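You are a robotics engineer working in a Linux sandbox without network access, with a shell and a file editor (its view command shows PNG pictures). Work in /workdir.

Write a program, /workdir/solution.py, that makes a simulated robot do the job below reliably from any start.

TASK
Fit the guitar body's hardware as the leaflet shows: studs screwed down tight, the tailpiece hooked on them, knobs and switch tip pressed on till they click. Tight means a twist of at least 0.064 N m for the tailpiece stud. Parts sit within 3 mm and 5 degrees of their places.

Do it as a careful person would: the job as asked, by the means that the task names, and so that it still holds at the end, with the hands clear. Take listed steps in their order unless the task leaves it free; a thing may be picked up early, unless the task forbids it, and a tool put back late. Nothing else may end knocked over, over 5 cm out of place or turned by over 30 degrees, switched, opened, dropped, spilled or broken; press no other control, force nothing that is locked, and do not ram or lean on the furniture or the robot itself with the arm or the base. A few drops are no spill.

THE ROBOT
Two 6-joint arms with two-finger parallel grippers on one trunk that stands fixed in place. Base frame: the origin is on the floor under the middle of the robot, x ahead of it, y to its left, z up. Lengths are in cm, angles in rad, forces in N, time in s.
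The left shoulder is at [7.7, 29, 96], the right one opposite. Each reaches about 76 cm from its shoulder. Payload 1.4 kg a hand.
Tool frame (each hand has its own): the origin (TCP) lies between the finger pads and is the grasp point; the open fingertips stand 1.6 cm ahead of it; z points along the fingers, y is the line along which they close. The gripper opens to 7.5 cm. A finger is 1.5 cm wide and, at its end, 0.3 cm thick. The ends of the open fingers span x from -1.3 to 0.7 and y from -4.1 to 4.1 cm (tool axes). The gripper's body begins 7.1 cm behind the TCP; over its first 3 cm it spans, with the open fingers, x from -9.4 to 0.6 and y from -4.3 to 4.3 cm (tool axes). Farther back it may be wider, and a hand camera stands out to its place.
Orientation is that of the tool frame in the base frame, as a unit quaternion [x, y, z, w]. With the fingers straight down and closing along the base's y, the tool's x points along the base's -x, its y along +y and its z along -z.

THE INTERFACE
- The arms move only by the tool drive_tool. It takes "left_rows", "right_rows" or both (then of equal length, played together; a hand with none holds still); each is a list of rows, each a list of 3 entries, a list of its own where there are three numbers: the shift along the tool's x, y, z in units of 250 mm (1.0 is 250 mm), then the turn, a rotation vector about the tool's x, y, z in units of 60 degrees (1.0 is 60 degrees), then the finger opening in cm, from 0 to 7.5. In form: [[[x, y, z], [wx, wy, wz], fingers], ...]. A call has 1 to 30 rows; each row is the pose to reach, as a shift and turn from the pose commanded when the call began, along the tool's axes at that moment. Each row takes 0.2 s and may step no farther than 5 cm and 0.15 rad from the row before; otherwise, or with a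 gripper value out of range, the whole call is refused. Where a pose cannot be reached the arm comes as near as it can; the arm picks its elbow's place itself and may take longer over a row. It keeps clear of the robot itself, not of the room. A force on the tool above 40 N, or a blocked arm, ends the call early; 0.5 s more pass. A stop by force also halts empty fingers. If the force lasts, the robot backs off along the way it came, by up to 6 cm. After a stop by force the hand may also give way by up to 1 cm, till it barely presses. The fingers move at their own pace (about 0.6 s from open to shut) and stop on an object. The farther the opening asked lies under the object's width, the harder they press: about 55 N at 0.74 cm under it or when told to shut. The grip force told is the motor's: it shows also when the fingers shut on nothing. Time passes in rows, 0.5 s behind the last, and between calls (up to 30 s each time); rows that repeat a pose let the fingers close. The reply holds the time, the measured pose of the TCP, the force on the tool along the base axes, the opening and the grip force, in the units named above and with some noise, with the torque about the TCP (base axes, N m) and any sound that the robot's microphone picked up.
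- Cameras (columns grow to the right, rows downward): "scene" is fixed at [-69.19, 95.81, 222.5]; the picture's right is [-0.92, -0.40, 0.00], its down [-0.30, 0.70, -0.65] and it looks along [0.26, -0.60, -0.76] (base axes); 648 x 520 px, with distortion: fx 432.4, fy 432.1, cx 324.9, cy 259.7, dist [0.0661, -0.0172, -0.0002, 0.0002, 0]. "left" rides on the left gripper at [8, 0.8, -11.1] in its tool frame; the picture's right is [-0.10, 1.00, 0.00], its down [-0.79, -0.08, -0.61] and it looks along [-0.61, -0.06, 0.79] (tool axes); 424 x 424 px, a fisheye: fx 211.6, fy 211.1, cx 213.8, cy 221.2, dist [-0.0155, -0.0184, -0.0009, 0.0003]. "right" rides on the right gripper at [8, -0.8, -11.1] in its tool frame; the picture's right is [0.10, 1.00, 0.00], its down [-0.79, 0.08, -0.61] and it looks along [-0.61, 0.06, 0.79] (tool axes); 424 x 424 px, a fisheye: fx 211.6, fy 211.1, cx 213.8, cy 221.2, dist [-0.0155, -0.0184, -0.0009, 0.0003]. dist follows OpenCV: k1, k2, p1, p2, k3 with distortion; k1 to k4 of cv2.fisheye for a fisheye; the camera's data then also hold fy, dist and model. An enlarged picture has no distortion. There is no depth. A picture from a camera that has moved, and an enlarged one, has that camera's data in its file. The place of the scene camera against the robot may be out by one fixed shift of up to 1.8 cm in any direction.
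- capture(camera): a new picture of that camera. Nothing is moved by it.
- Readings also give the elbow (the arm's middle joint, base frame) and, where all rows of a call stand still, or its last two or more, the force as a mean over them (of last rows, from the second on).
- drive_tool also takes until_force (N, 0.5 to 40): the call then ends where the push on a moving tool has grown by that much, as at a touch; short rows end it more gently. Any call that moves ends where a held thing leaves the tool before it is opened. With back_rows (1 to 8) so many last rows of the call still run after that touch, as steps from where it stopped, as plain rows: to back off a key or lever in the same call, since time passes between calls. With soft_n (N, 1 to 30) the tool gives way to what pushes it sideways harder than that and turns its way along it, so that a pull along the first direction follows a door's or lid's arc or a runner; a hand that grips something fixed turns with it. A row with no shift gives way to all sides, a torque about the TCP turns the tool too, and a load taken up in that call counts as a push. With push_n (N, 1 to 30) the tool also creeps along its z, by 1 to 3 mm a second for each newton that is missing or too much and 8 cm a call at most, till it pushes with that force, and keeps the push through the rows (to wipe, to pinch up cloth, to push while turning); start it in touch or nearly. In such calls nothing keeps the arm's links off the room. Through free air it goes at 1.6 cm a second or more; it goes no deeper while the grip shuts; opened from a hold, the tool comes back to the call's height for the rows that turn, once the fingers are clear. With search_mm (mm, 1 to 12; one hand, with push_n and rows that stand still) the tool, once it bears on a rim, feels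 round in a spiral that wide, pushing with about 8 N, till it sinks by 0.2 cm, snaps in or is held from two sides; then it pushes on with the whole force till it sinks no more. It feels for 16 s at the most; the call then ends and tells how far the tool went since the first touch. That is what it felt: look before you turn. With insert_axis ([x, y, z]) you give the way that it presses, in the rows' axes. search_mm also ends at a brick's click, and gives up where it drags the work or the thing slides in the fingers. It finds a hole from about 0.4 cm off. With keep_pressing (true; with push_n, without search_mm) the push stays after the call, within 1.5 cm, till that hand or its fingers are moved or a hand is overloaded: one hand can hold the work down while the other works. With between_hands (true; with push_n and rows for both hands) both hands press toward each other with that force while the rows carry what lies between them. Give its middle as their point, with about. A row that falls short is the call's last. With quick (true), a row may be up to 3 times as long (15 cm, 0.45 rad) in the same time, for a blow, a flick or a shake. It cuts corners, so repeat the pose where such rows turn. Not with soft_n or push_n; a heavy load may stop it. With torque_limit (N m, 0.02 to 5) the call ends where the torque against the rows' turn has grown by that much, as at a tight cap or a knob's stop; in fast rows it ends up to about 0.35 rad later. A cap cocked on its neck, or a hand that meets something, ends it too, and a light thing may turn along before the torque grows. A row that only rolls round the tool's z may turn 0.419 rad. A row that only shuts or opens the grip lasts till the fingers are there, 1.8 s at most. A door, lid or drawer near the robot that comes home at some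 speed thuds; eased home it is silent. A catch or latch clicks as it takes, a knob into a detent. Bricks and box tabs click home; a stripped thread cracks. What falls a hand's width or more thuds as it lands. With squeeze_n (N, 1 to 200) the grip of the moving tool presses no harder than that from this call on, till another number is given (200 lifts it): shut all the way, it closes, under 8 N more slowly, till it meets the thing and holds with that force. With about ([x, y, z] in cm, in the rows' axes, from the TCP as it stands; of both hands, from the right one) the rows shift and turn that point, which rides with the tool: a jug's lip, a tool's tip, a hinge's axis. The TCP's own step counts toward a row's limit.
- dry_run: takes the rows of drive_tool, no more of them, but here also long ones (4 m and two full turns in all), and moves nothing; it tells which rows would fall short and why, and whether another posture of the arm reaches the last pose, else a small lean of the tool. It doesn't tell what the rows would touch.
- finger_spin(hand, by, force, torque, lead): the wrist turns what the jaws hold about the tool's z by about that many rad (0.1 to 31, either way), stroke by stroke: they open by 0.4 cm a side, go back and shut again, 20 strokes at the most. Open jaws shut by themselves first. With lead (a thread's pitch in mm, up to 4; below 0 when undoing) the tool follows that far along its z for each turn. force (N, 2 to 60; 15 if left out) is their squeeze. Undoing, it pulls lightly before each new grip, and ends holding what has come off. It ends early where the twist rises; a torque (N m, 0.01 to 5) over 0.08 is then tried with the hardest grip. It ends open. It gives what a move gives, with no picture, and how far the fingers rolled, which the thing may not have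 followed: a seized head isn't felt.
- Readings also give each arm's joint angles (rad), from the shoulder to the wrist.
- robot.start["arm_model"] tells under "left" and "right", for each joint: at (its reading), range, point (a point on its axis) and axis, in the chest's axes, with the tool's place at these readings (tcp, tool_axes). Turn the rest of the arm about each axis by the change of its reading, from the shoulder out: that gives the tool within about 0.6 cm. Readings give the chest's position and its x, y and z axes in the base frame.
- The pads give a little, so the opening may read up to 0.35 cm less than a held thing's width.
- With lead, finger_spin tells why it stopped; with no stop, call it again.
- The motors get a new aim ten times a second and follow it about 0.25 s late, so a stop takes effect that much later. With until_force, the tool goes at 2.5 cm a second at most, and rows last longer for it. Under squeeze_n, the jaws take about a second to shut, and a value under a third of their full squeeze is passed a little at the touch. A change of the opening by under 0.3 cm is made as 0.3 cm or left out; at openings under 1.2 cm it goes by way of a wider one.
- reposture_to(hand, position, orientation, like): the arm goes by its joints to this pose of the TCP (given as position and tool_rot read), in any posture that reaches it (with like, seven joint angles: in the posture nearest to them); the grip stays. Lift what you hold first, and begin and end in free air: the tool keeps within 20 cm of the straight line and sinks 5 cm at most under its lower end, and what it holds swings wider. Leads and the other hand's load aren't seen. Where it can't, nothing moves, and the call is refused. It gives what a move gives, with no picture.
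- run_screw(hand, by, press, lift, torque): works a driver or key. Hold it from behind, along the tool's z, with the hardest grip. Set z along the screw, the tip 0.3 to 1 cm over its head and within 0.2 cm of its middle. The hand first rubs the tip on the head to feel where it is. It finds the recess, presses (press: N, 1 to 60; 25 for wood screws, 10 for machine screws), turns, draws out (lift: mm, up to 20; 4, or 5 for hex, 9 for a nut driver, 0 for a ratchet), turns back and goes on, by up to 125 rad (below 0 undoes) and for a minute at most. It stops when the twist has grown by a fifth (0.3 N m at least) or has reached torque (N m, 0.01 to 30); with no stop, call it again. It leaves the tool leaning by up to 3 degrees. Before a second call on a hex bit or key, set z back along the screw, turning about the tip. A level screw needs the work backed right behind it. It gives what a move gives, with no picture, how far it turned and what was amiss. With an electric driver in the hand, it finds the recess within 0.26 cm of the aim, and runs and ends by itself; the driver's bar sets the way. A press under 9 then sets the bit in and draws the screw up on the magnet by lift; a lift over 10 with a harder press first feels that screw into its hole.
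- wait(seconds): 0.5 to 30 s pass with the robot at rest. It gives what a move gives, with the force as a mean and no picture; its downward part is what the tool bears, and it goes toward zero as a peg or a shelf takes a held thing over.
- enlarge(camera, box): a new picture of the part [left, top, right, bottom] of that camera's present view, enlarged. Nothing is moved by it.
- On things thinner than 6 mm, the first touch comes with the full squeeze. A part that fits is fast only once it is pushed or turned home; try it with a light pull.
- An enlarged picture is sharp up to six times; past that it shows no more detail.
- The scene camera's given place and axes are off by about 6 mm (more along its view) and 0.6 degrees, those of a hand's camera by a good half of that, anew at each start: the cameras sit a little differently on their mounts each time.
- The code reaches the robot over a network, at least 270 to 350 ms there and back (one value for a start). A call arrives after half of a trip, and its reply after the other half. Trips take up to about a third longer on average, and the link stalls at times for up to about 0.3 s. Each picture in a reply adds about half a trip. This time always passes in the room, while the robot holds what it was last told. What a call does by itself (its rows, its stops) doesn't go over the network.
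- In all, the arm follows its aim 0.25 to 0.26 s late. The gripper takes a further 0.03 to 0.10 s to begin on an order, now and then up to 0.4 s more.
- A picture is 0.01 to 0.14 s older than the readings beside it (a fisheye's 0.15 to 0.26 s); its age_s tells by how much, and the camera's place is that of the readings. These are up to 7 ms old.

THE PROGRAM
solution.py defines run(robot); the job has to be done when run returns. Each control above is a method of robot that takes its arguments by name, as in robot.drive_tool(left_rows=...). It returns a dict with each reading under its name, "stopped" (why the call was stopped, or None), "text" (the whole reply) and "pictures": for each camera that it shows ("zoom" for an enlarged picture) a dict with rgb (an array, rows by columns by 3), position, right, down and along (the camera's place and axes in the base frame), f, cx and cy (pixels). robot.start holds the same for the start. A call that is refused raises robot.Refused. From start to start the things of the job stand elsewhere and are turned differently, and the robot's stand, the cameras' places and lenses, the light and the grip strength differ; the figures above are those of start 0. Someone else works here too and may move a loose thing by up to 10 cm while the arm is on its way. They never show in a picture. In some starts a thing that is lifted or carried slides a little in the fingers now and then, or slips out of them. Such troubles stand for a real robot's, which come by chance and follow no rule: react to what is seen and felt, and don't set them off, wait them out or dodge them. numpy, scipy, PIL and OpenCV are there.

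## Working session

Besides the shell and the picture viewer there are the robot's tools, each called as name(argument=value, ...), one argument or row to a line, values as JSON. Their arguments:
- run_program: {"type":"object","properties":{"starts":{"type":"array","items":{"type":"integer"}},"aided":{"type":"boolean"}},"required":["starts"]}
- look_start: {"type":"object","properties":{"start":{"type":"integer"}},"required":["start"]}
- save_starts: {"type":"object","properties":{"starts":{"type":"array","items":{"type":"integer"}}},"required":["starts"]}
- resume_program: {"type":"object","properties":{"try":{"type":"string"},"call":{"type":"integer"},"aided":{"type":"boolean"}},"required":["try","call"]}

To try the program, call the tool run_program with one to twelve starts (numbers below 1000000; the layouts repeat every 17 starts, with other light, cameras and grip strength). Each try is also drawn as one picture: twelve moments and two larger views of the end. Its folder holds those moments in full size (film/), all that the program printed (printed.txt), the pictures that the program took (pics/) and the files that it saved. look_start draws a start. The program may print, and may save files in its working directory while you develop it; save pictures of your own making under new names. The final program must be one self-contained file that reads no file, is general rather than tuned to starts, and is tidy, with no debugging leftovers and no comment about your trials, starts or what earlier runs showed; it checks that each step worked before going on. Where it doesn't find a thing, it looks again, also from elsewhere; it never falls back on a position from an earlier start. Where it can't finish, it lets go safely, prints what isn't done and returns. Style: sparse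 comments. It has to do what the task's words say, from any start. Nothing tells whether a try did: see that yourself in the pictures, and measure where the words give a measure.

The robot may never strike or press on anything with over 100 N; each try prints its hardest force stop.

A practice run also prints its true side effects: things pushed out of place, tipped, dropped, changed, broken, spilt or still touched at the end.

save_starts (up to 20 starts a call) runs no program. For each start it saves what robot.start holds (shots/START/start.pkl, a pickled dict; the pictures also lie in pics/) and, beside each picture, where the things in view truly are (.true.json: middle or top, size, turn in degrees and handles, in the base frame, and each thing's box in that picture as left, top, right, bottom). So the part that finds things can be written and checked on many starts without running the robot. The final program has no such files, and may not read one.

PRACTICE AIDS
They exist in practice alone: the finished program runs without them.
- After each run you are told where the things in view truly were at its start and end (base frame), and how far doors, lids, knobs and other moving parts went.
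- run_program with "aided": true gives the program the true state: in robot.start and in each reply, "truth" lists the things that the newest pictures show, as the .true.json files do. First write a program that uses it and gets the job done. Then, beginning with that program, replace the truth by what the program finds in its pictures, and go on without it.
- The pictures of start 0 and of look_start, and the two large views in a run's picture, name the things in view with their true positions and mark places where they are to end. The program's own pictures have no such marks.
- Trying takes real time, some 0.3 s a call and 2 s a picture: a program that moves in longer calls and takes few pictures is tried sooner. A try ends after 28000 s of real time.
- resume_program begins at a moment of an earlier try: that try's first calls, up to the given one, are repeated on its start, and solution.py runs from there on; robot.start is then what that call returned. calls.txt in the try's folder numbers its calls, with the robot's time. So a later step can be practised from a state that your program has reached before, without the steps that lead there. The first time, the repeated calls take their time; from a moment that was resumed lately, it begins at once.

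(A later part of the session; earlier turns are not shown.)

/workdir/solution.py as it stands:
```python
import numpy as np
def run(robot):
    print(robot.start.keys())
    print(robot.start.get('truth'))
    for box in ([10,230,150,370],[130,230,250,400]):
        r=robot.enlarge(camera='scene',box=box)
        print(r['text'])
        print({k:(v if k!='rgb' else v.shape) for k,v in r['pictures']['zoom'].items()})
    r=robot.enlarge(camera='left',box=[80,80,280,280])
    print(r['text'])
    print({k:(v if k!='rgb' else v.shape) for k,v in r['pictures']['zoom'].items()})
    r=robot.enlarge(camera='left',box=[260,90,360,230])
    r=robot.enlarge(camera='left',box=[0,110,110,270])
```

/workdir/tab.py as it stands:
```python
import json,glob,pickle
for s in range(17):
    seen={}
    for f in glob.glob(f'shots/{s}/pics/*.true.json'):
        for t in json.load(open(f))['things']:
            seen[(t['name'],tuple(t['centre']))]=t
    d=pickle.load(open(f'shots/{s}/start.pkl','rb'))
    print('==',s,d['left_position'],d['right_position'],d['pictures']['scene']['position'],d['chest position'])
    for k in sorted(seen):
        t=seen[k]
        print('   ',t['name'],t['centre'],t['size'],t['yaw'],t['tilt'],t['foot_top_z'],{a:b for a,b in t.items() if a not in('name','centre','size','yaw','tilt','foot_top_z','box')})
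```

```bash
cd /workdir; ls -R runs/003_start1; cat runs/003_start1/calls.txt; sed -i "s/t\['size'\],t\['yaw'\],t\['tilt'\],t\['foot_top_z'\]/t.get('size'),t.get('yaw'),t.get('tilt'),t.get('foot_top_z')/" tab.py; python3 tab.py | awk '/== 5/{p=1} p' | grep -v -E "soapbar|bridge|ukulele"
```

```text
runs/003_start1:
calls.txt
film
film.png
pics
printed.txt
solution.py

runs/003_start1/film:
00_0s.png
01_0s.png
02_0s.png
03_0s.png
04_0s.png
05_0s.png
06_2s.png
07_2s.png
08_2s.png
09_2s.png
10_2s.png
11_2s.png

runs/003_start1/pics:
000_left.json
000_left.png
000_right.json
000_right.png
000_scene.json
000_scene.png
001_zoom.json
001_zoom.png
002_zoom.json
002_zoom.png
003_zoom.json
003_zoom.png
004_zoom.json
004_zoom.png
005_zoom.json
005_zoom.png
1 0.2 s enlarge
2 0.7 s enlarge
3 1.1 s enlarge
4 1.6 s enlarge
5 2.0 s enlarge
== 5 [26.15, 46.3, 101.52] [31.25, -10.95, 97.08] [-108.09   79.12  229.22] [0.0, -0.01, 96.0]
    control knob [26.8, -28.6, 75.3] [2.5, 2.4, 1.6] -173.0 33 [74.0, 76.7] {}
    control knob [35.1, -33.8, 74.8] [2.5, 2.4, 1.6] 88.0 0 [74.0, 75.6] {}
    control knob [43.1, -15.2, 74.8] [2.5, 2.4, 1.6] 59.0 0 [74.0, 75.6] {}
    guitar body [39.5, 8.0, 77.3] [38.0, 30.0, 6.1] -90.0 0 [74.2, 80.3] {}
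    knob board [30.4, -20.9, 74.8] [12.5, 12.5, 1.7] -84.0 0 [74.0, 75.7] {}
    orange patch plug [38.6, 73.5, 74.7] [1.3, 1.3, 7.3] -90.0 90 [74.0, 75.3] {}
    parts board [40.7, 35.8, 75.1] [13.0, 27.0, 2.3] -90.0 0 [74.0, 76.3] {}
    purple power lead [28.7, 62.5, 74.3] None None None None {'corners': [[36.5, 58.5, 74.6], [36.5, 66.5, 74.6], [23.6, 65.0, 74.2], [24.5, 58.4, 74.2]], 'top_z': 74.6}
    purple power plug [38.5, 58.5, 74.6] [1.1, 1.1, 4.5] -90.0 90 [74.0, 75.1] {}
    purple power plug [38.5, 66.5, 74.6] [1.1, 1.1, 4.5] -90.0 90 [74.0, 75.1] {}
    switch tip [28.0, -33.8, 74.4] [1.0, 1.0, 1.8] -87.0 85 [73.8, 75.1] {}
    tailpiece [47.2, 33.0, 77.0] [1.7, 10.2, 1.4] -90.0 0 [76.3, 77.7] {}
    tailpiece stud [29.4, 45.5, 74.6] [1.3, 1.3, 2.2] 0.0 90 [74.0, 75.3] {}
== 6 [24.89, 47.57, 96.69] [27.21, -44.7, 96.74] [ -4.09  82.78 201.92] [0.0, 0.0, 95.99]
    control knob [26.3, -13.3, 74.8] [2.5, 2.4, 1.6] -99.0 0 [74.0, 75.6] {}
    control knob [30.8, -27.6, 74.8] [2.5, 2.4, 1.6] -28.0 0 [74.0, 75.6] {}
    control knob [57.1, -20.9, 74.8] [2.5, 2.4, 1.6] -115.0 0 [74.0, 75.6] {}
    guitar body [44.5, 13.0, 77.3] [38.0, 30.0, 6.1] -90.0 0 [74.2, 80.3] {}
    knob board [36.5, -16.5, 74.8] [12.5, 12.5, 1.7] -90.0 0 [74.0, 75.7] {}
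    orange patch plug [43.6, 78.5, 74.7] [1.3, 1.3, 7.3] -90.0 90 [74.0, 75.3] {}
    parts board [47.3, 42.2, 75.1] [13.0, 27.0, 2.3] -90.0 0 [74.0, 76.3] {}
    purple power lead [33.7, 67.5, 74.3] None None None None {'corners': [[41.5, 63.5, 74.6], [41.5, 71.5, 74.6], [28.6, 70.0, 74.2], [29.5, 63.4, 74.2]], 'top_z': 74.6}
    purple power plug [43.5, 63.5, 74.6] [1.1, 1.1, 4.5] -90.0 90 [74.0, 75.1] {}
    purple power plug [43.5, 71.5, 74.6] [1.1, 1.1, 4.5] -90.0 90 [74.0, 75.1] {}
    tailpiece [53.8, 39.4, 77.0] [1.7, 10.2, 1.4] -90.0 0 [76.3, 77.7] {}
    tailpiece stud [28.8, 44.7, 74.6] [1.3, 1.3, 2.2] 27.0 90 [74.0, 75.3] {}
== 7 [26.41, 7.55, 96.94] [24.64, -47.5, 99.96] [-38.27  58.8  218.61] [-0.01, -0.02, 95.99]
    control knob [32.6, -26.5, 75.8] [2.5, 2.4, 1.6] -108.0 0 [75.0, 76.6] {}
    control knob [42.1, -36.8, 75.8] [2.5, 2.4, 1.6] 175.0 0 [75.0, 76.6] {}
    control knob [57.6, -35.4, 74.8] [2.5, 2.4, 1.6] 18.0 0 [74.0, 75.6] {}
    guitar body [49.5, 3.0, 77.3] [38.0, 30.0, 6.1] -90.0 0 [74.2, 80.3] {}
    knob board [37.4, -30.2, 74.8] [12.5, 12.5, 1.7] -99.0 0 [74.0, 75.7] {}
    parts board [50.0, 32.0, 75.1] [13.0, 27.0, 2.3] -90.0 0 [74.0, 76.3] {}
    tailpiece [56.5, 29.1, 77.0] [1.7, 10.2, 1.4] -90.0 0 [76.3, 77.7] {}
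    tailpiece stud [31.5, 35.6, 74.6] [1.3, 1.3, 2.2] -41.0 90 [74.0, 75.3] {}
    tailpiece stud [32.5, 26.4, 74.6] [1.3, 1.3, 2.2] 38.0 90 [74.0, 75.3] {}
== 8 [27.26, 1.79, 97.27] [26.33, -29.41, 96.91] [ -96.61 -228.52  216.63] [0.01, 0.01, 96.01]
    control knob [25.6, -47.7, 74.8] [2.5, 2.4, 1.6] 162.0 0 [74.0, 75.6] {}
    control knob [30.1, -41.8, 75.8] [2.5, 2.4, 1.6] 125.0 0 [75.0, 76.6] {}
    control knob [36.5, -39.8, 74.8] [2.5, 2.4, 1.6] -110.0 0 [74.0, 75.6] {}
    guitar body [34.5, -7.0, 77.3] [38.0, 30.0, 6.1] -90.0 0 [74.2, 80.3] {}
    knob board [23.7, -37.6, 74.8] [12.5, 12.5, 1.7] -83.0 0 [74.0, 75.7] {}
    leaflet [67.8, -11.2, 87.3] [42.0, 19.3, 26.5] -97.0 0 [74.0, 100.5] {}
    parts board [38.6, 20.8, 75.1] [13.0, 27.0, 2.3] -90.0 0 [74.0, 76.3] {}
    switch tip [22.9, -45.0, 74.4] [1.0, 1.0, 1.8] 82.0 85 [73.8, 75.1] {}
    tailpiece [45.1, 18.0, 77.0] [1.7, 10.2, 1.4] -90.0 0 [76.3, 77.7] {}
    tailpiece stud [21.1, 20.1, 74.6] [1.3, 1.3, 2.2] 104.0 90 [74.0, 75.3] {}
    tailpiece stud [46.4, 30.1, 74.6] [1.3, 1.3, 2.2] 26.0 90 [74.0, 75.3] {}
== 9 [30.72, 12.45, 100.05] [27.25, -44.65, 96.83] [-63.67 115.17 209.39] [0.01, -0.0, 96.01]
    control knob [39.0, -20.3, 75.8] [2.5, 2.4, 1.6] 28.0 0 [75.0, 76.6] {}
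    control knob [42.9, -18.4, 75.8] [2.5, 2.4, 1.6] 89.0 0 [75.0, 76.6] {}
    guitar body [49.5, 8.0, 77.3] [38.0, 30.0, 6.1] -90.0 0 [74.2, 80.3] {}
    knob board [38.8, -21.4, 74.8] [12.5, 12.5, 1.7] -62.0 0 [74.0, 75.7] {}
    parts board [50.0, 37.0, 75.1] [13.0, 27.0, 2.3] -90.0 0 [74.0, 76.3] {}
    tailpiece [56.5, 34.1, 77.0] [1.7, 10.2, 1.4] -90.0 0 [76.3, 77.7] {}
    tailpiece stud [31.6, 34.1, 74.6] [1.3, 1.3, 2.2] -104.0 90 [74.0, 75.3] {}
== 10 [33.81, 20.21, 97.0] [28.37, -42.34, 96.47] [-27.18  73.26 212.87] [-0.0, 0.0, 96.0]
    control knob [36.0, -17.3, 75.8] [2.5, 2.4, 1.6] -18.0 0 [75.0, 76.6] {}
    control knob [52.1, -19.8, 74.8] [2.5, 2.4, 1.6] 102.0 0 [74.0, 75.6] {}
    control knob [58.3, -18.0, 74.8] [2.5, 2.4, 1.6] 60.0 0 [74.0, 75.6] {}
    guitar body [39.5, 13.0, 77.3] [38.0, 30.0, 6.1] -90.0 0 [74.2, 80.3] {}
    knob board [37.2, -16.0, 74.8] [12.5, 12.5, 1.7] -86.0 0 [74.0, 75.7] {}
    leaflet [72.8, 7.4, 87.3] [42.0, 19.3, 26.5] -90.0 0 [74.0, 100.5] {}
    parts board [39.8, 40.5, 75.1] [13.0, 27.0, 2.3] -90.0 0 [74.0, 76.3] {}
    switch tip [23.1, -18.2, 74.4] [1.0, 1.0, 1.8] 131.0 85 [73.8, 75.1] {}
    tailpiece [46.3, 37.6, 77.0] [1.7, 10.2, 1.4] -90.0 0 [76.3, 77.7] {}
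    tailpiece stud [22.7, 40.0, 74.6] [1.3, 1.3, 2.2] 81.0 90 [74.0, 75.3] {}
    tailpiece stud [59.2, 37.4, 74.6] [1.3, 1.3, 2.2] -149.0 90 [74.0, 75.3] {}
== 11 [24.83, 11.05, 102.65] [27.29, -44.51, 96.79] [ -0.99 144.31 162.14] [-0.0, 0.01, 96.01]
    control knob [24.4, -14.3, 75.8] [2.5, 2.4, 1.6] -116.0 0 [75.0, 76.6] {}
    control knob [45.1, -27.1, 74.8] [2.5, 2.4, 1.6] -1.0 0 [74.0, 75.6] {}
    control knob [49.8, -16.0, 74.8] [2.5, 2.4, 1.6] -32.0 0 [74.0, 75.6] {}
    guitar body [34.5, 8.0, 77.3] [38.0, 30.0, 6.1] -90.0 0 [74.2, 80.3] {}
    knob board [26.4, -19.2, 74.8] [12.5, 12.5, 1.7] -91.0 0 [74.0, 75.7] {}
    parts board [35.0, 37.0, 75.1] [13.0, 27.0, 2.3] -90.0 0 [74.0, 76.3] {}
    switch tip [24.5, -28.7, 74.4] [1.0, 1.0, 1.8] -142.0 85 [73.8, 75.1] {}
    tailpiece [41.5, 34.1, 77.0] [1.7, 10.2, 1.4] -90.0 0 [76.3, 77.7] {}
    tailpiece stud [17.8, 31.2, 74.6] [1.3, 1.3, 2.2] 106.0 90 [74.0, 75.3] {}
    tailpiece stud [50.7, 34.8, 74.6] [1.3, 1.3, 2.2] 44.0 90 [74.0, 75.3] {}
== 12 [27.24, 44.76, 101.29] [35.42, -22.9, 97.17] [-156.03   94.53  227.19] [0.01, 0.01, 96.0]
    control knob [31.9, -25.4, 75.2] [2.5, 2.4, 1.6] 104.0 91 [73.5, 76.9] {}
    control knob [38.5, -34.3, 74.8] [2.5, 2.4, 1.6] -47.0 0 [74.0, 75.6] {}
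    control knob [52.1, -23.8, 74.8] [2.5, 2.4, 1.6] 74.0 0 [74.0, 75.6] {}
    guitar body [49.5, 3.0, 77.3] [38.0, 30.0, 6.1] -90.0 0 [74.2, 80.3] {}
    knob board [39.5, -24.6, 74.8] [12.5, 12.5, 1.7] -86.0 0 [74.0, 75.7] {}
    orange patch plug [48.6, 68.5, 74.7] [1.3, 1.3, 7.3] -90.0 90 [74.0, 75.3] {}
    parts board [50.0, 32.0, 75.1] [13.0, 27.0, 2.3] -90.0 0 [74.0, 76.3] {}
    purple power lead [38.7, 57.5, 74.3] None None None None {'corners': [[46.5, 53.5, 74.6], [46.5, 61.5, 74.6], [33.6, 60.0, 74.2], [34.5, 53.4, 74.2]], 'top_z': 74.6}
    purple power plug [48.5, 53.5, 74.6] [1.1, 1.1, 4.5] -90.0 90 [74.0, 75.1] {}
    purple power plug [48.5, 61.5, 74.6] [1.1, 1.1, 4.5] -90.0 90 [74.0, 75.1] {}
    tailpiece [56.5, 29.1, 77.0] [1.7, 10.2, 1.4] -90.0 0 [76.3, 77.7] {}
    tailpiece stud [33.4, 30.3, 74.6] [1.3, 1.3, 2.2] -94.0 90 [74.0, 75.3] {}
    tailpiece stud [49.4, 40.6, 74.6] [1.3, 1.3, 2.2] -159.0 90 [74.0, 75.3] {}
== 13 [32.65, 22.61, 99.23] [26.66, -5.5, 97.02] [-68.57  98.   184.67] [0.01, -0.01, 96.01]
    control knob [18.9, -18.8, 74.8] [2.5, 2.4, 1.6] 164.0 180 [74.0, 75.6] {}
    control knob [35.7, -23.7, 75.8] [2.5, 2.4, 1.6] 49.0 0 [75.0, 76.6] {}
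    control knob [52.2, -25.3, 74.8] [2.5, 2.4, 1.6] -4.0 0 [74.0, 75.6] {}
    guitar body [34.5, 13.0, 77.3] [38.0, 30.0, 6.1] -90.0 0 [74.2, 80.3] {}
    knob board [29.5, -18.4, 74.8] [12.5, 12.5, 1.7] -82.0 0 [74.0, 75.7] {}
    leaflet [66.7, 20.4, 87.3] [42.0, 19.3, 26.5] -89.0 0 [74.0, 100.5] {}
    parts board [34.1, 40.8, 75.1] [13.0, 27.0, 2.3] -88.0 0 [74.0, 76.3] {}
    switch tip [24.4, -26.7, 74.4] [1.0, 1.0, 1.8] -166.0 85 [73.8, 75.1] {}
    tailpiece [40.7, 38.2, 77.0] [1.7, 10.2, 1.4] -88.0 0 [76.3, 77.7] {}
    tailpiece stud [21.3, 50.4, 74.6] [1.3, 1.3, 2.2] -8.0 90 [74.0, 75.3] {}
    tailpiece stud [52.6, 33.0, 74.6] [1.3, 1.3, 2.2] 51.0 90 [74.0, 75.3] {}
== 14 [27.0, 4.32, 97.15] [22.75, -50.22, 96.83] [-102.37  135.04  224.59] [0.01, -0.0, 95.99]
    control knob [32.5, -42.4, 74.8] [2.5, 2.4, 1.6] 25.0 0 [74.0, 75.6] {}
    control knob [35.2, -31.2, 75.8] [2.5, 2.4, 1.6] -93.0 0 [75.0, 76.6] {}
    guitar body [44.5, -2.0, 77.3] [38.0, 30.0, 6.1] -90.0 0 [74.2, 80.3] {}
    knob board [38.2, -30.1, 74.8] [12.5, 12.5, 1.7] -79.0 0 [74.0, 75.7] {}
    parts board [45.0, 27.0, 75.1] [13.0, 27.0, 2.3] -90.0 0 [74.0, 76.3] {}
    switch tip [28.0, -33.4, 74.4] [1.0, 1.0, 1.8] -116.0 85 [73.8, 75.1] {}
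    tailpiece [51.5, 24.1, 77.0] [1.7, 10.2, 1.4] -90.0 0 [76.3, 77.7] {}
    tailpiece stud [26.4, 32.0, 74.6] [1.3, 1.3, 2.2] 119.0 90 [74.0, 75.3] {}
    tailpiece stud [43.5, 19.5, 74.6] [1.3, 1.3, 2.2] 142.0 90 [74.0, 75.3] {}
== 15 [29.4, 16.08, 97.0] [29.01, -42.3, 99.86] [-203.7   138.04  231.72] [0.0, 0.01, 96.0]
    control knob [41.4, -11.0, 75.8] [2.5, 2.4, 1.6] -73.0 0 [75.0, 76.6] {}
    control knob [43.2, -27.3, 74.8] [2.5, 2.4, 1.6] 136.0 0 [74.0, 75.6] {}
    control knob [45.9, -21.0, 74.8] [2.5, 2.4, 1.6] -176.0 0 [74.0, 75.6] {}
    guitar body [44.5, 13.0, 77.3] [38.0, 30.0, 6.1] -90.0 0 [74.2, 80.3] {}
    knob board [36.5, -16.5, 74.8] [12.5, 12.5, 1.7] -90.0 0 [74.0, 75.7] {}
    parts board [45.0, 42.0, 75.1] [13.0, 27.0, 2.3] -90.0 0 [74.0, 76.3] {}
    tailpiece [51.5, 39.1, 77.0] [1.7, 10.2, 1.4] -90.0 0 [76.3, 77.7] {}
    tailpiece stud [27.0, 39.9, 74.6] [1.3, 1.3, 2.2] -24.0 90 [74.0, 75.3] {}
    tailpiece stud [40.9, 34.3, 74.6] [1.3, 1.3, 2.2] 144.0 90 [74.0, 75.3] {}
== 16 [30.43, 13.7, 97.03] [25.47, -47.08, 96.76] [-123.87  150.51  201.52] [0.0, 0.01, 95.99]
    control knob [31.5, -23.7, 75.4] [2.5, 2.4, 1.6] -41.0 34 [73.9, 76.9] {}
    control knob [40.9, -35.2, 74.8] [2.5, 2.4, 1.6] 59.0 0 [74.0, 75.6] {}
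    control knob [58.9, -23.8, 74.8] [2.5, 2.4, 1.6] -48.0 0 [74.0, 75.6] {}
    guitar body [39.5, 3.0, 77.3] [38.0, 30.0, 6.1] -90.0 0 [74.2, 80.3] {}
    knob board [29.1, -30.6, 74.8] [12.5, 12.5, 1.7] -119.0 0 [74.0, 75.7] {}
    leaflet [67.6, 16.6, 87.3] [42.0, 19.3, 26.5] -92.0 0 [74.0, 100.5] {}
    parts board [39.2, 30.7, 75.1] [13.0, 27.0, 2.3] -89.0 0 [74.0, 76.3] {}
    switch tip [42.8, -22.9, 74.4] [1.0, 1.0, 1.8] 102.0 85 [73.8, 75.1] {}
    tailpiece [45.8, 28.0, 77.0] [1.7, 10.2, 1.4] -89.0 0 [76.3, 77.7] {}
    tailpiece stud [21.0, 18.5, 74.6] [1.3, 1.3, 2.2] 176.0 90 [74.0, 75.3] {}
    tailpiece stud [46.1, 40.5, 74.6] [1.3, 1.3, 2.2] 38.0 90 [74.0, 75.3] {}
```

View /workdir/runs/003_start1/film.png

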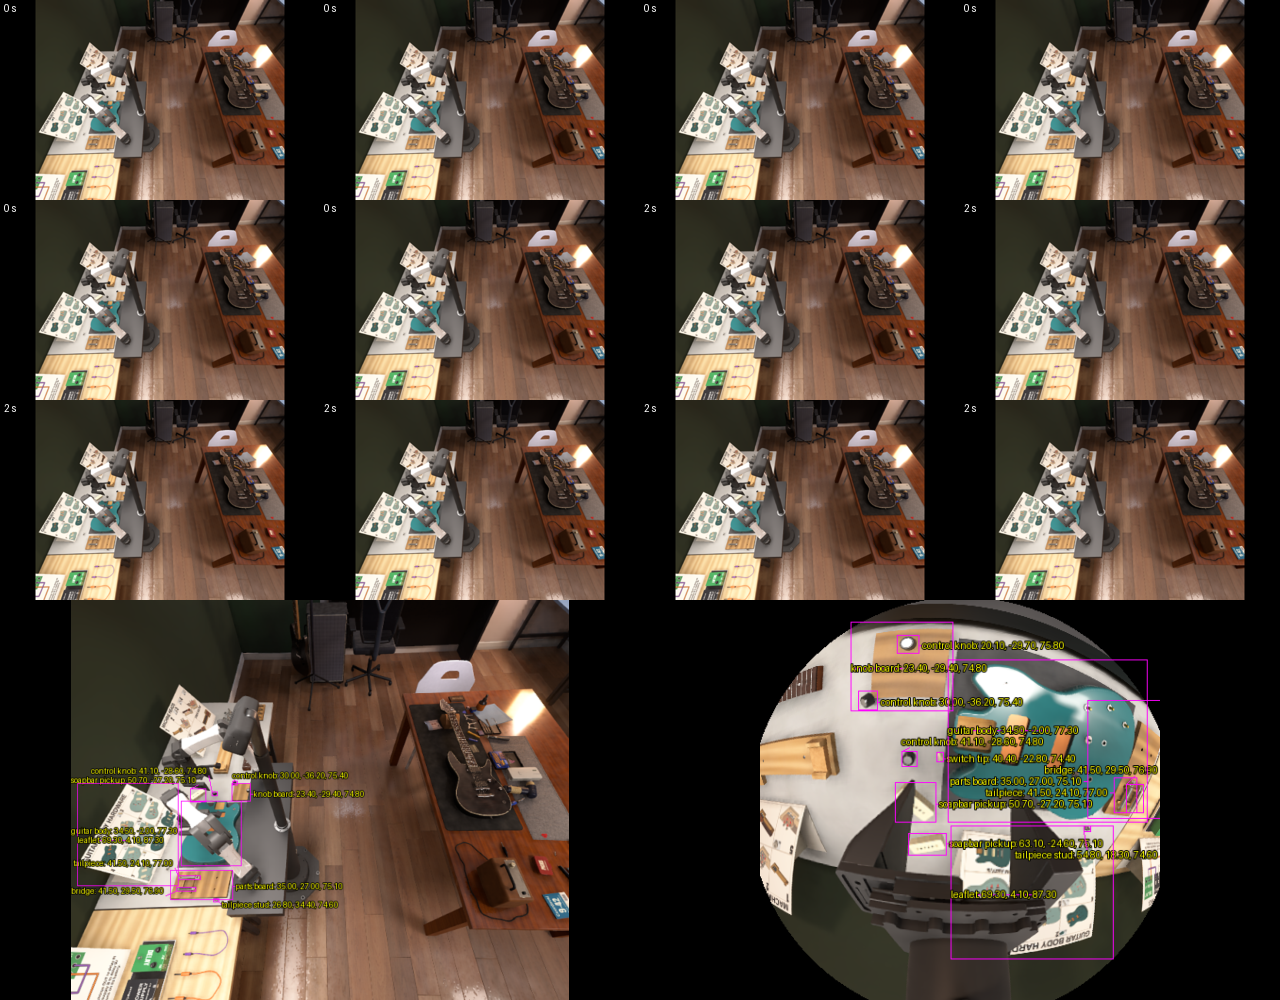

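View /workdir/runs/003_start1/pics/001_zoom.png

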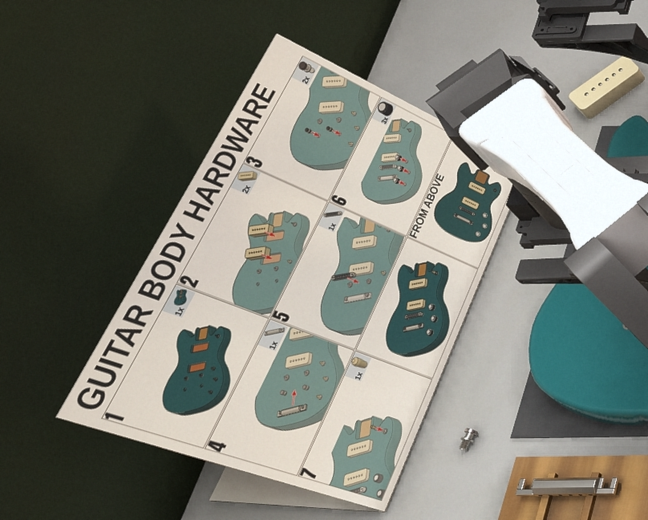

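View /workdir/runs/003_start1/pics/003_zoom.png

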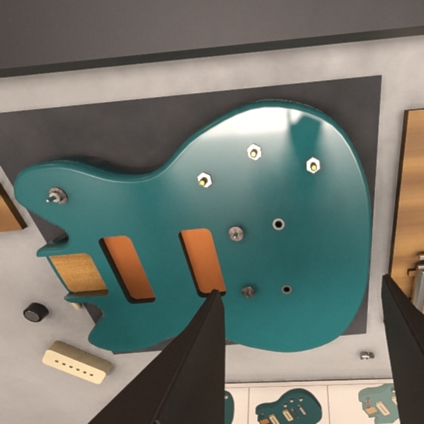

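View /workdir/runs/003_start1/pics/004_zoom.png

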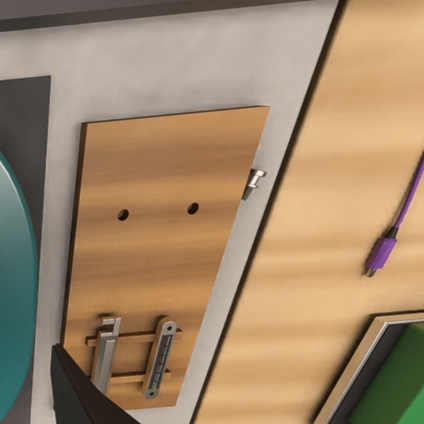

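```bash
cd /workdir; mkdir -p dev; cat > dev/mont.py <<'E'
import pickle,numpy as np,cv2
ims=[]
for s in range(20):
    if s<17:
        d=pickle.load(open(f'shots/{s}/start.pkl','rb'))
        im=d['pictures']['left']['rgb'][40:320,:,::-1].copy()
        cv2.putText(im,str(s),(5,25),0,0.8,(0,255,255),2)
    else: im=np.zeros_like(ims[0])
    ims.append(im)
cv2.imwrite('dev/m.png',np.vstack([np.hstack(ims[i*4:i*4+4]) for i in range(5)]))
E
python3 dev/mont.py
```

```text
(no output)
```

View /workdir/dev/m.png

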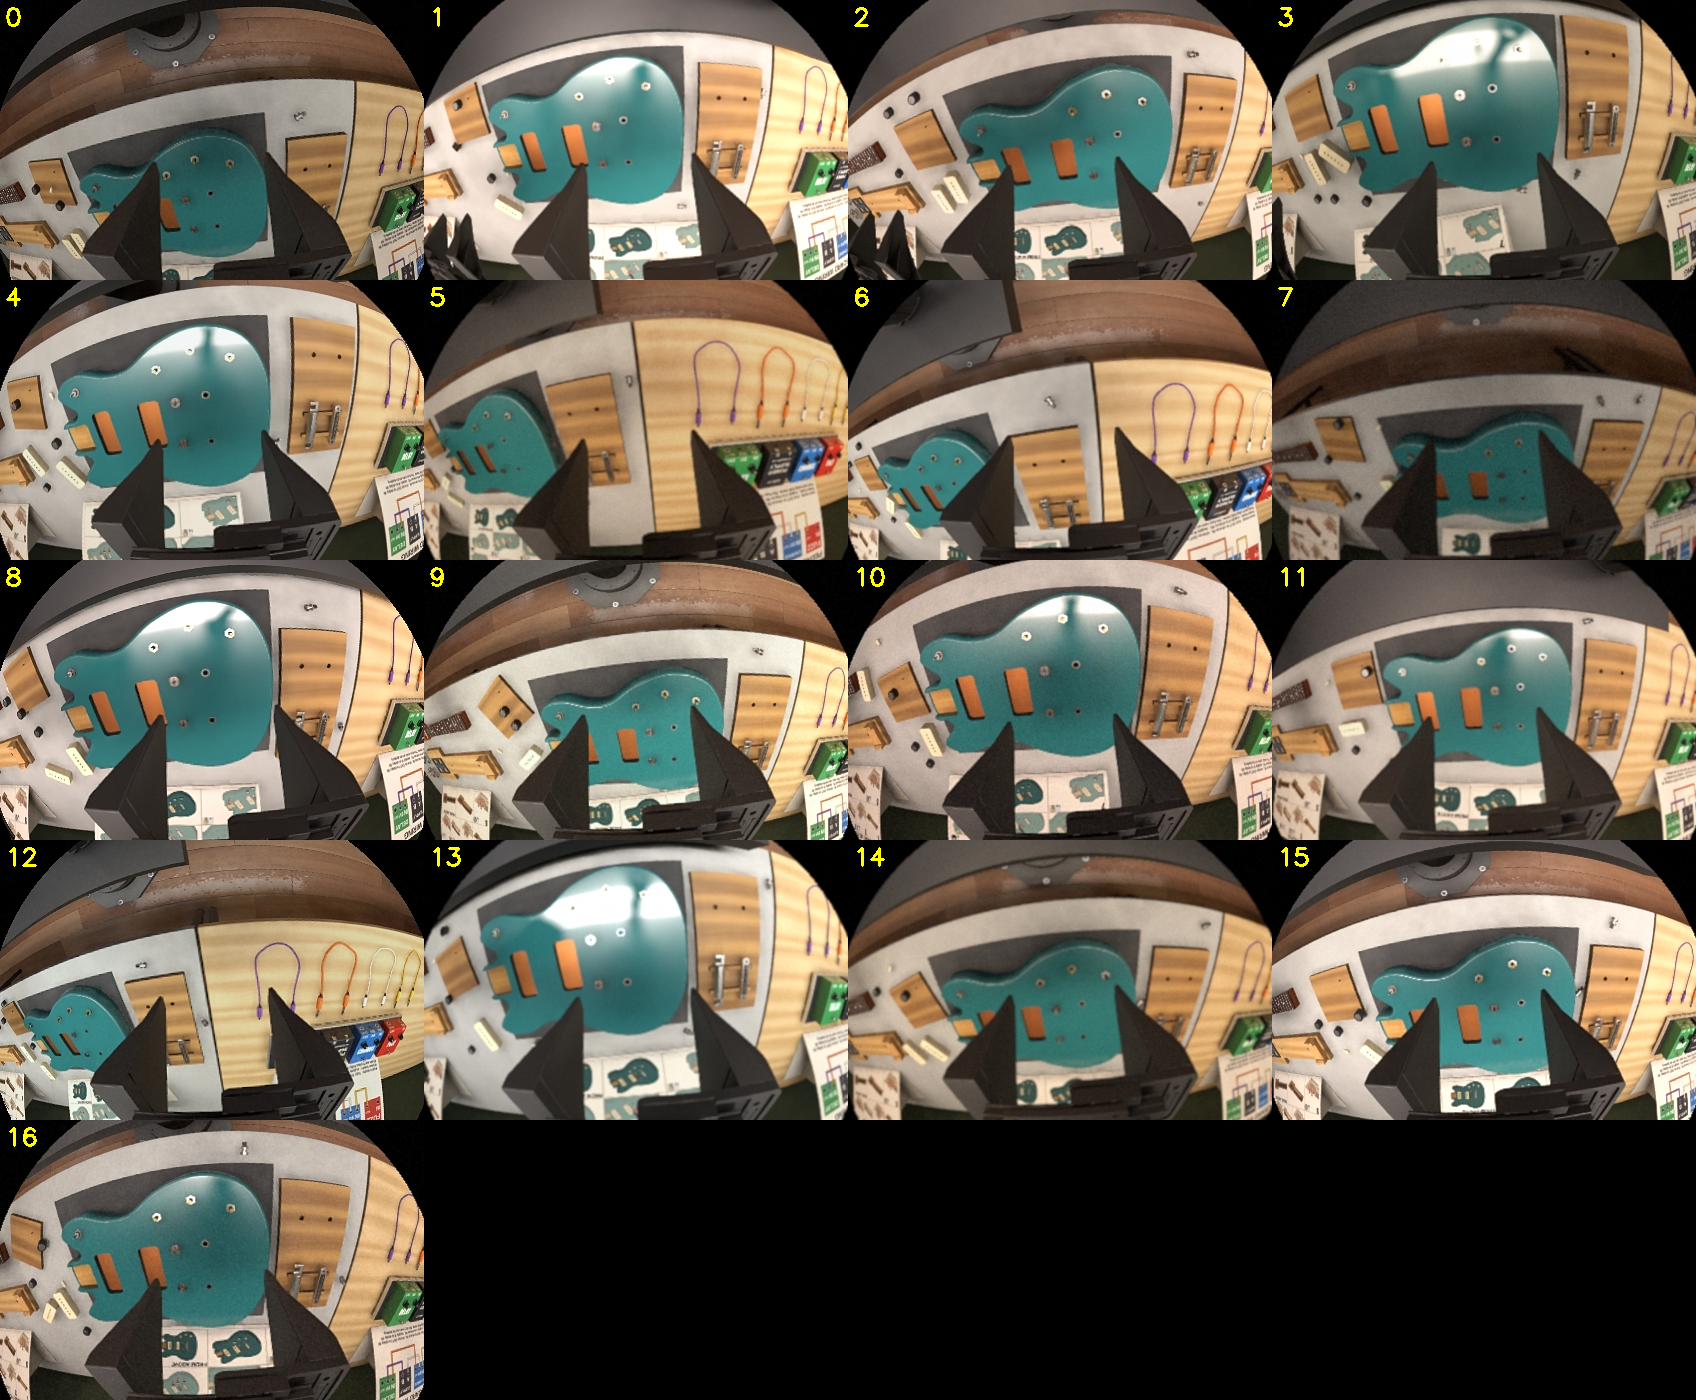

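```bash
cd /workdir; cat > dev/lib0.py <<'E'
import numpy as np, cv2, pickle
from scipy.spatial.transform import Rotation as Rot
np.set_printoptions(precision=3, suppress=True, linewidth=160)
DOWN = np.diag([-1., 1., -1.])
def rv(v): return Rot.from_rotvec(np.asarray(v, float)).as_matrix()
def rz(deg): return rv([0, 0, np.radians(deg)])
def ry(deg): return rv([0, np.radians(deg), 0])
def rx(deg): return rv([np.radians(deg), 0, 0])
def lg(R): return Rot.from_matrix(R).as_rotvec()
class Arm:
    def __init__(s, robot, side):
        s.robot, s.side, s.grip = robot, side, 7.5
        s.take(robot.start)
        s.cp, s.cR = s.p.copy(), s.R.copy()
    def take(s, r):
        s.r = r
        s.p = np.array(r[s.side + '_position'], float)
        s.R = Rot.from_quat(r[s.side + '_tool_rot']).as_matrix()
        s.f = np.array(r[s.side + '_force'], float)
        s.w = r[s.side + '_gripper_width']
        s.q = np.array(r[s.side + '_joint angles'])
        return r
    def rel(s, dp, dR=np.eye(3), grip=None, step=3.0, turn=0.12, hold=0, **kw):
        if grip is not None: s.grip = grip
        w = lg(dR)
        n = max(1, int(np.ceil(max(np.linalg.norm(dp) / step, np.linalg.norm(w) / turn))))
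        while n > 0:
            m = min(n, 28)
            d, ww = np.asarray(dp) * m / n, w * m / n
            rows = [[list(s.cR.T @ d * k / m / 25), list(s.cR.T @ ww * k / m / np.radians(60)), s.grip] for k in range(1, m + 1)]
            if m == n: rows += [rows[-1]] * hold
            r = s.take(s.robot.drive_tool(**{s.side + '_rows': rows}, **kw))
            s.cp, s.cR = s.cp + d, rv(ww) @ s.cR
            dp, w, n = dp - d, w - ww, n - m
            if r['stopped']:
                print('stopped', r['stopped']); break
        return r
    def go(s, p, R, fix=1, **kw):
        for i in range(1 + fix):
            r = s.rel(np.asarray(p, float) - s.p, R @ s.R.T, **kw)
            print(s.side, 'err', s.p - p, np.degrees(lg(s.R @ R.T)), 'cmd-meas', s.cp - s.p, np.degrees(lg(s.cR @ s.R.T)), 'f', s.f, 't', r['t'])
        return r
    def pix(s, P):
        y = 0.8 if s.side == 'left' else -0.8
        C = s.robot.start['pictures'][s.side]
        p0 = np.array(s.robot.start[s.side + '_position']); R0 = Rot.from_quat(s.robot.start[s.side + '_tool_rot']).as_matrix()
        Rc = s.R @ R0.T @ np.array([C['right'], C['down'], C['along']]).T
        pc = s.p + s.R @ R0.T @ (C['position'] - p0)
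        X = (np.asarray(P, float) - pc) @ Rc
        th = np.arctan2(np.hypot(X[0], X[1]), X[2]); k = C['dist']
        d = th * (1 + k[0] * th**2 + k[1] * th**4 + k[2] * th**6 + k[3] * th**8) / np.hypot(X[0], X[1])
        return np.array([C['f'] * d * X[0] + C['cx'], C['fy'] * d * X[1] + C['cy']])
    def zoom(s, P, half):
        u = s.pix(P)
        return s.zbox(u, half)
    def zbox(s, u, half):
        box = [int(max(0, u[0] - half)), int(max(0, u[1] - half)), int(min(423, u[0] + half)), int(min(423, u[1] + half))]
        r = s.robot.enlarge(camera=s.side, box=box)
        LOG.append(r)
        return r['pictures']['zoom']
    def snap(s):
        r = s.robot.capture(camera=s.side)
        LOG.append(r)
        return r['pictures'][s.side]
LOG = []
def dump(name='log.pkl'):
    pickle.dump(LOG, open(name, 'wb'))
E
cat > dev/e1.py <<'E'
def run(robot):
    L, R = Arm(robot, 'left'), Arm(robot, 'right')
    R.go([28, -40, 100], DOWN)
    r = L.go([45, 5, 104], ry(-50) @ DOWN)
    print(r['text']); print(r.keys())
    L.snap()
    for u in (130, 214, 298):
        for v in (70, 150):
            L.zbox((u, v), 48)
    print(LOG[-1].keys())
    dump()
E
cat dev/lib0.py dev/e1.py > solution.py
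```

```text
(no output)
```

run_program(
  starts=[1],
  aided=true,
)

```text
start 1: the program ran to its end; ended at 10 s after 11 calls; force stops 0; side effects: none; picture: runs/004_start1/film.png
truly, at the start (base frame, cm): soapbar pickup middle [63.1, -24.6, 75.1], turned 21.0 degrees; soapbar pickup middle [50.7, -27.2, 75.1], turned 137.0 degrees; tailpiece middle [41.5, 24.1, 77.0], turned -90.0 degrees; bridge middle [41.5, 29.5, 76.9], turned -90.0 degrees; tailpiece stud middle [26.8, 34.4, 74.6], turned -17.0 degrees; tailpiece stud middle [54.8, 18.3, 74.6], turned 78.0 degrees; control knob middle [20.1, -29.7, 75.8], turned -39.0 degrees; control knob middle [30.0, -36.2, 75.4], turned 64.0 degrees; control knob middle [41.1, -28.6, 74.8], turned -173.0 degrees; switch tip middle [40.4, -22.8, 74.4], turned 96.0 degrees; knob board middle [23.4, -29.4, 74.8], turned -89.0 degrees; guitar body middle [34.5, -2.0, 77.3], turned -90.0 degrees; parts board middle [35.0, 27.0, 75.1], turned -90.0 degrees; leaflet middle [69.3, 4.1, 87.3], turned -94.0 degrees
truly, at the end (base frame, cm): soapbar pickup middle [63.1, -24.6, 75.1], turned 21.0 degrees; soapbar pickup middle [50.7, -27.2, 75.1], turned 137.0 degrees; tailpiece middle [41.5, 24.1, 77.0], turned -90.0 degrees; bridge middle [41.5, 29.5, 76.9], turned -90.0 degrees; tailpiece stud middle [26.8, 34.4, 74.6], turned -17.0 degrees; tailpiece stud middle [54.8, 18.3, 74.6], turned 78.0 degrees; control knob middle [20.1, -29.7, 75.8], turned -39.0 degrees; control knob middle [30.0, -36.2, 75.4], turned 64.0 degrees; control knob middle [41.1, -28.6, 74.8], turned -173.0 degrees; knob board middle [23.4, -29.4, 74.8], turned -89.0 degrees; guitar body middle [34.5, -2.0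, 77.3], turned -90.0 degrees; leaflet middle [69.3, 4.1, 87.3], turned -94.0 degrees; parts board middle [35.0, 27.0, 75.1], turned -90.0 degrees; bass ukulele neck middle [24.0, -69.5, 75.4], turned -90.0 degrees
right err [ 0.3   0.19 -0.7 ] [ 0.344  0.917 -1.26 ] cmd-meas [-0.3  -0.19  0.7 ] [-0.344 -0.917  1.26 ] f [ 2.   0.6 -0.3] t 2.3
right err [-0.15 -0.09 -0.09] [0.    0.115 0.802] cmd-meas [-0.15 -0.1   0.79] [-0.336 -1.034  0.459] f [ 0.7  1.1 -2.3] t 3.3
left err [-0.97 -0.14  0.7 ] [-1.246  1.586 -0.581] cmd-meas [ 0.97  0.14 -0.7 ] [ 1.246 -1.586  0.581] f [ 0.3 -1.1  3.6] t 5.7
left err [ 0.44 -0.23  0.37] [-0.36  -1.336 -0.041] cmd-meas [ 0.53  0.37 -1.07] [ 1.599 -0.249  0.642] f [ 0.4 -1.2  2.2] t 6.8
t: 6.8
left_position: [45.44, 4.77, 104.37]
left_tool_rot: [-0.001, 0.901, -0.003, 0.433]
left_force: [0.4, -1.2, 2.2]
left_torque: [-0.04, 0.18, -0.05]
left_gripper_width: 7.5
left_grip_force: 0.1
left_joint angles: [0.71, 0.239, 0.0, 1.496, 0.646, 2.1, 0.497]
left_elbow: [12.3, 24.61, 121.59]
right_position: [27.79, -40.09, 99.99]
right_tool_rot: [-0.01, 1.0, 0.001, -0.002]
right_force: [0.7, 1.7, -0.8]
right_torque: [-0.02, -0.06, -0.06]
right_gripper_width: 7.5
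right_grip_force: 0.1
right_joint angles: [-0.365, 0.035, 0.0, 1.71, 1.398, 1.571, -0.386]
right_elbow: [8.69, -31.0, 122.39]
left joints allow a turn about the tool's z of: [2.618, -1.571]
chest position: [-0.01, -0.01, 95.98]
chest axes: [[1.0, 0.0, 0.0], [0.0, 1.0, 0.0], [0.0, 0.0, 1.0]]
dict_keys(['stopped', 'text', 't', 'left_position', 'left_tool_rot', 'left_force', 'left_torque', 'left_gripper_width', 'left_grip_force', 'left_joint angles', 'left_elbow', 'right_position', 'right_tool_rot', 'right_force', 'right_torque', 'right_gripper_width', 'right_grip_force', 'right_joint angles', 'right_elbow', "left joints allow a turn about the tool's z of", 'chest position', 'chest axes', 'truth', 'pictures'])
dict_keys(['stopped', 'text', '2.90 times; it has an f, cx and cy of its own', 'truth', 'pictures'])
```

```bash
cd /workdir; ls runs/004_start1 runs/004_start1/pics; cat > dev/mt.py <<'E'
import sys,cv2,numpy as np,glob
# usage: mt.py out cols scale files...
out,cols,sc=sys.argv[1],int(sys.argv[2]),float(sys.argv[3]); fs=sys.argv[4:]
ims=[]
for f in fs:
    im=cv2.imread(f); im=cv2.resize(im,None,fx=sc,fy=sc,interpolation=cv2.INTER_CUBIC if sc>1 else cv2.INTER_AREA)
    cv2.putText(im,f.split('/')[-1][:-4],(3,14),0,0.45,(0,255,255),1); ims.append(im)
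h=max(i.shape[0] for i in ims); w=max(i.shape[1] for i in ims)
ims=[np.pad(i,((0,h-i.shape[0]),(0,w-i.shape[1]),(0,0))) for i in ims]
while len(ims)%cols: ims.append(np.zeros_like(ims[0]))
cv2.imwrite(out,np.vstack([np.hstack(ims[i:i+cols]) for i in range(0,len(ims),cols)]))
E
python3 dev/mt.py dev/m.png 4 1 runs/004_start1/pics/00[1-9]*.png
```

```text
runs/004_start1:
calls.txt
film
film.png
log.pkl
pics
printed.txt
solution.py

runs/004_start1/pics:
000_left.json
000_left.png
000_right.json
000_right.png
000_scene.json
000_scene.png
006_left.json
006_left.png
007_zoom.json
007_zoom.png
008_zoom.json
008_zoom.png
009_zoom.json
009_zoom.png
010_zoom.json
010_zoom.png
011_zoom.json
011_zoom.png
012_zoom.json
012_zoom.png
```

View /workdir/dev/m.png

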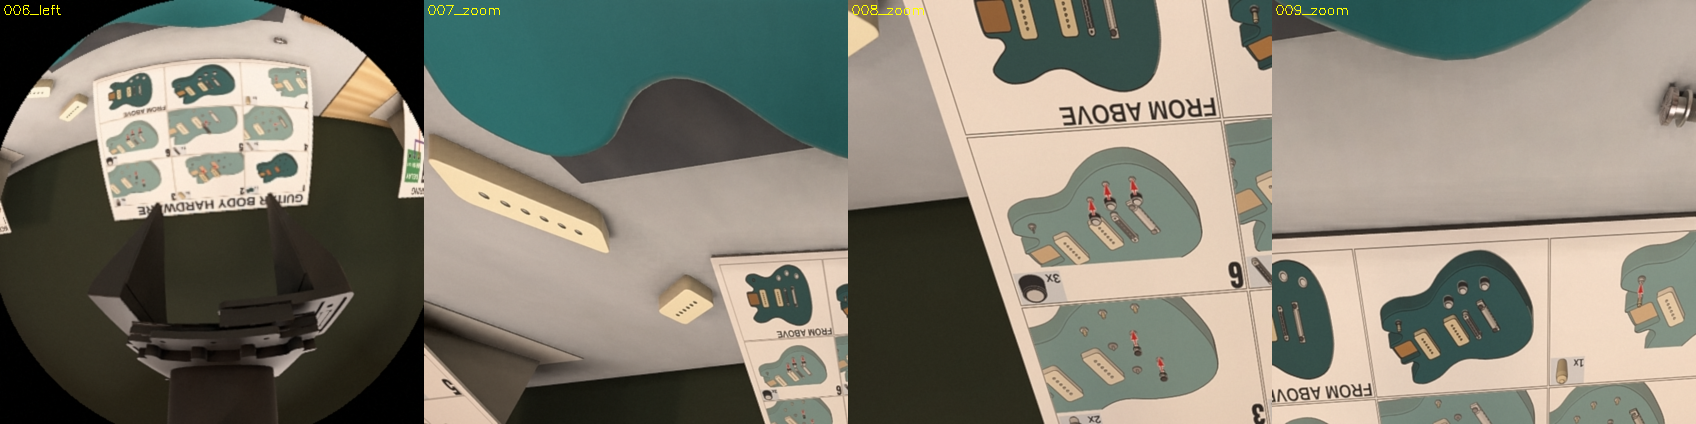

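```bash
cd /workdir; cat > dev/e1.py <<'E'
def run(robot):
    L, R = Arm(robot, 'left'), Arm(robot, 'right')
    R.go([28, -40, 100], DOWN, fix=0)
    r = L.go([45, 5, 104], ry(-50) @ DOWN)
    for u in ((280,168),(208,168),(135,178),(275,125),(203,125),(133,137),(278,82),(203,82),(130,92)):
        L.zbox(u, 34)
    L.go([45.5, 26, 86], DOWN); L.snap()
    for P in ([41.5,24.1,77],[37,24.1,77],[37.5,29.5,77]): L.zoom(P, 30)
    L.zoom([41.5,26,77],90)
    L.go([44, 26, 84], rz(90)@DOWN); L.snap()
    L.zoom([41.5,26,77],90)
    L.go([31, 34.4, 82], DOWN); L.zoom([26.8,34.4,74.6],25)
    L.go([27, 38.4, 82], rz(90)@DOWN); L.zoom([26.8,34.4,74.6],25)
    L.go([30, 30, 100], DOWN)
    R.go([45, -26, 83], DOWN); R.snap()
    R.zoom([40.4,-22.8,74.4],25); R.zoom([41.1,-28.6,74.8],25); R.zoom([30,-36.2,75.4],25);R.zoom([23.4,-29.4,75.4],40)
    R.go([54, -27, 84], DOWN); R.zoom([50.7,-27.2,75.1],80)
    R.go([28, -30, 86], DOWN); R.zoom([23.4,-29.4,75.4],100)
    dump()
E
cat dev/lib0.py dev/e1.py > solution.py
```

```text
(no output)
```

run_program(
  starts=[1],
)

```text
start 1: the program ran to its end; ended at 50 s after 44 calls; force stops 0; side effects: none; picture: runs/005_start1/film.png
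truly, at the start (base frame, cm): soapbar pickup middle [63.1, -24.6, 75.1], turned 21.0 degrees; soapbar pickup middle [50.7, -27.2, 75.1], turned 137.0 degrees; tailpiece middle [41.5, 24.1, 77.0], turned -90.0 degrees; bridge middle [41.5, 29.5, 76.9], turned -90.0 degrees; tailpiece stud middle [26.8, 34.4, 74.6], turned -17.0 degrees; tailpiece stud middle [54.8, 18.3, 74.6], turned 78.0 degrees; control knob middle [20.1, -29.7, 75.8], turned -39.0 degrees; control knob middle [30.0, -36.2, 75.4], turned 64.0 degrees; control knob middle [41.1, -28.6, 74.8], turned -173.0 degrees; switch tip middle [40.4, -22.8, 74.4], turned 96.0 degrees; knob board middle [23.4, -29.4, 74.8], turned -89.0 degrees; guitar body middle [34.5, -2.0, 77.3], turned -90.0 degrees; parts board middle [35.0, 27.0, 75.1], turned -90.0 degrees; leaflet middle [69.3, 4.1, 87.3], turned -94.0 degrees
truly, at the end (base frame, cm): soapbar pickup middle [63.1, -24.6, 75.1], turned 21.0 degrees; soapbar pickup middle [50.7, -27.2, 75.1], turned 137.0 degrees; tailpiece middle [41.5, 24.1, 77.0], turned -90.0 degrees; bridge middle [41.5, 29.5, 76.9], turned -90.0 degrees; tailpiece stud middle [26.8, 34.4, 74.6], turned -17.0 degrees; tailpiece stud middle [54.8, 18.3, 74.6], turned 78.0 degrees; control knob middle [20.1, -29.7, 75.8], turned -39.0 degrees; control knob middle [30.0, -36.2, 75.4], turned 64.0 degrees; control knob middle [41.1, -28.6, 74.8], turned -173.0 degrees; switch tip middle [40.4, -22.8, 74.4], turned 96.0 degrees; knob board middle [23.4, -29.4, 74.8], turned -89.0 degrees; parts board middle [35.0, 27.0, 75.1], turned -90.0 degrees; purple power plug middle [33.5, 48.5, 74.6], turned -90.0 degrees; guitar body middle [34.5, -2.0, 77.3], turned -90.0 degrees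; purple power lead middle [23.7, 52.5, 74.3]; purple power plug middle [33.5, 56.5, 74.6], turned -90.0 degrees
right err [ 0.27  0.18 -0.69] [ 0.344  0.917 -1.26 ] cmd-meas [-0.27 -0.18  0.69] [-0.344 -0.917  1.26 ] f [ 2.   0.6 -0.4] t 2.3
left err [-0.96 -0.26  0.7 ] [-1.253  1.586 -0.837] cmd-meas [ 0.96  0.26 -0.7 ] [ 1.253 -1.586  0.837] f [-0.4 -1.6  2.3] t 4.7
left err [ 0.29 -0.12  0.2 ] [-0.201 -1.183  0.159] cmd-meas [ 0.67  0.38 -0.9 ] [ 1.447 -0.4    0.694] f [ 0.  -0.7  2.1] t 5.7
left err [ 0.71  0.54 -0.77] [ 2.291 -1.948  0.573] cmd-meas [-0.04 -0.16 -0.13] [-0.832  1.562 -1.249] f [-7.8  2.3 -2.1] t 12.7
left err [0.28 0.06 0.41] [ 0.344 -0.458 -0.344] cmd-meas [-0.32 -0.22 -0.54] [-1.193  1.984 -0.937] f [-8.   0.7 -1.3] t 13.8
left err [-0.72 -0.23 -1.25] [-1.216  0.405 -2.838] cmd-meas [0.4  0.01 0.71] [-0.788 -1.579  1.918] f [ 6.5  0.5 -1.4] t 19.8
left err [-0.33 -0.19 -0.78] [-0.972  0.324  0.405] cmd-meas [0.73 0.2  1.49] [ 0.261 -1.967  1.489] f [ 0.5  0.2 -3.2] t 20.8
left err [0.58 0.04 1.18] [-1.491  1.605  3.325] cmd-meas [0.15 0.16 0.31] [-0.475 -1.882 -1.837] f [ 4.7 -0.8 -1.5] t 25.2
left err [-0.44  0.05  0.13] [-1.26   0.573 -0.458] cmd-meas [0.59 0.11 0.18] [ 0.714 -2.396 -1.418] f [ 5.4  0.3 -1.5] t 26.3
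left err [ 0.51 -0.21  0.08] [ 1.215  1.215 -3.888] cmd-meas [0.08 0.32 0.1 ] [ 1.152 -0.532  2.408] f [ 3.9  1.8 -0.3] t 30.3
left err [-0.08  0.27 -0.01] [1.215 1.053 1.297] cmd-meas [0.16 0.05 0.11] [-0.056 -1.469  1.13 ] f [ 4.6  1.9 -0.2] t 31.3
left err [ 0.24  0.29 -0.01] [-0.458 -1.375  3.322] cmd-meas [-0.08 -0.24  0.12] [-1.001  1.447 -2.18 ] f [-5.1  0.8 -3. ] t 35.4
left err [-0.19 -0.04 -0.09] [-0.458  1.031 -0.802] cmd-meas [ 0.11 -0.2   0.21] [-0.517  0.489 -1.34 ] f [-4.9 -0.3 -3.5] t 36.4
right err [-0.97 -0.36  0.93] [0.229 0.    1.948] cmd-meas [ 0.7   0.18 -0.24] [-0.557 -0.925 -0.689] f [-7.4 -0.4 -0.5] t 39.2
right err [ 0.22 -0.05  0.2 ] [ 0.    -0.458  0.   ] cmd-meas [ 0.48  0.23 -0.44] [-0.586 -0.45  -0.688] f [-7.6 -2.  -0.3] t 40.3
right err [ 1.76  0.95 -0.28] [ 0.344 -5.158 -0.802] cmd-meas [-1.28 -0.72 -0.16] [-0.907  4.714  0.092] f [-2.8  0.2  0.1] t 44.0
right err [-0.5   0.57  0.13] [-0.115  0.344 -0.458] cmd-meas [-0.78 -1.29 -0.29] [-0.828  4.362  0.604] f [1.6 0.5 0.3] t 45.1
right err [-0.91 -0.27 -1.59] [-0.229  3.322 -0.229] cmd-meas [ 0.13 -1.02  1.3 ] [-0.611  1.035  0.852] f [1.7 0.5 0.4] t 48.2
right err [ 0.2  -0.27 -0.38] [-0.229 -1.26   0.229] cmd-meas [-0.07 -0.75  1.68] [-0.446  2.29   0.581] f [ 2.5  0.5 -0.6] t 49.2
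```

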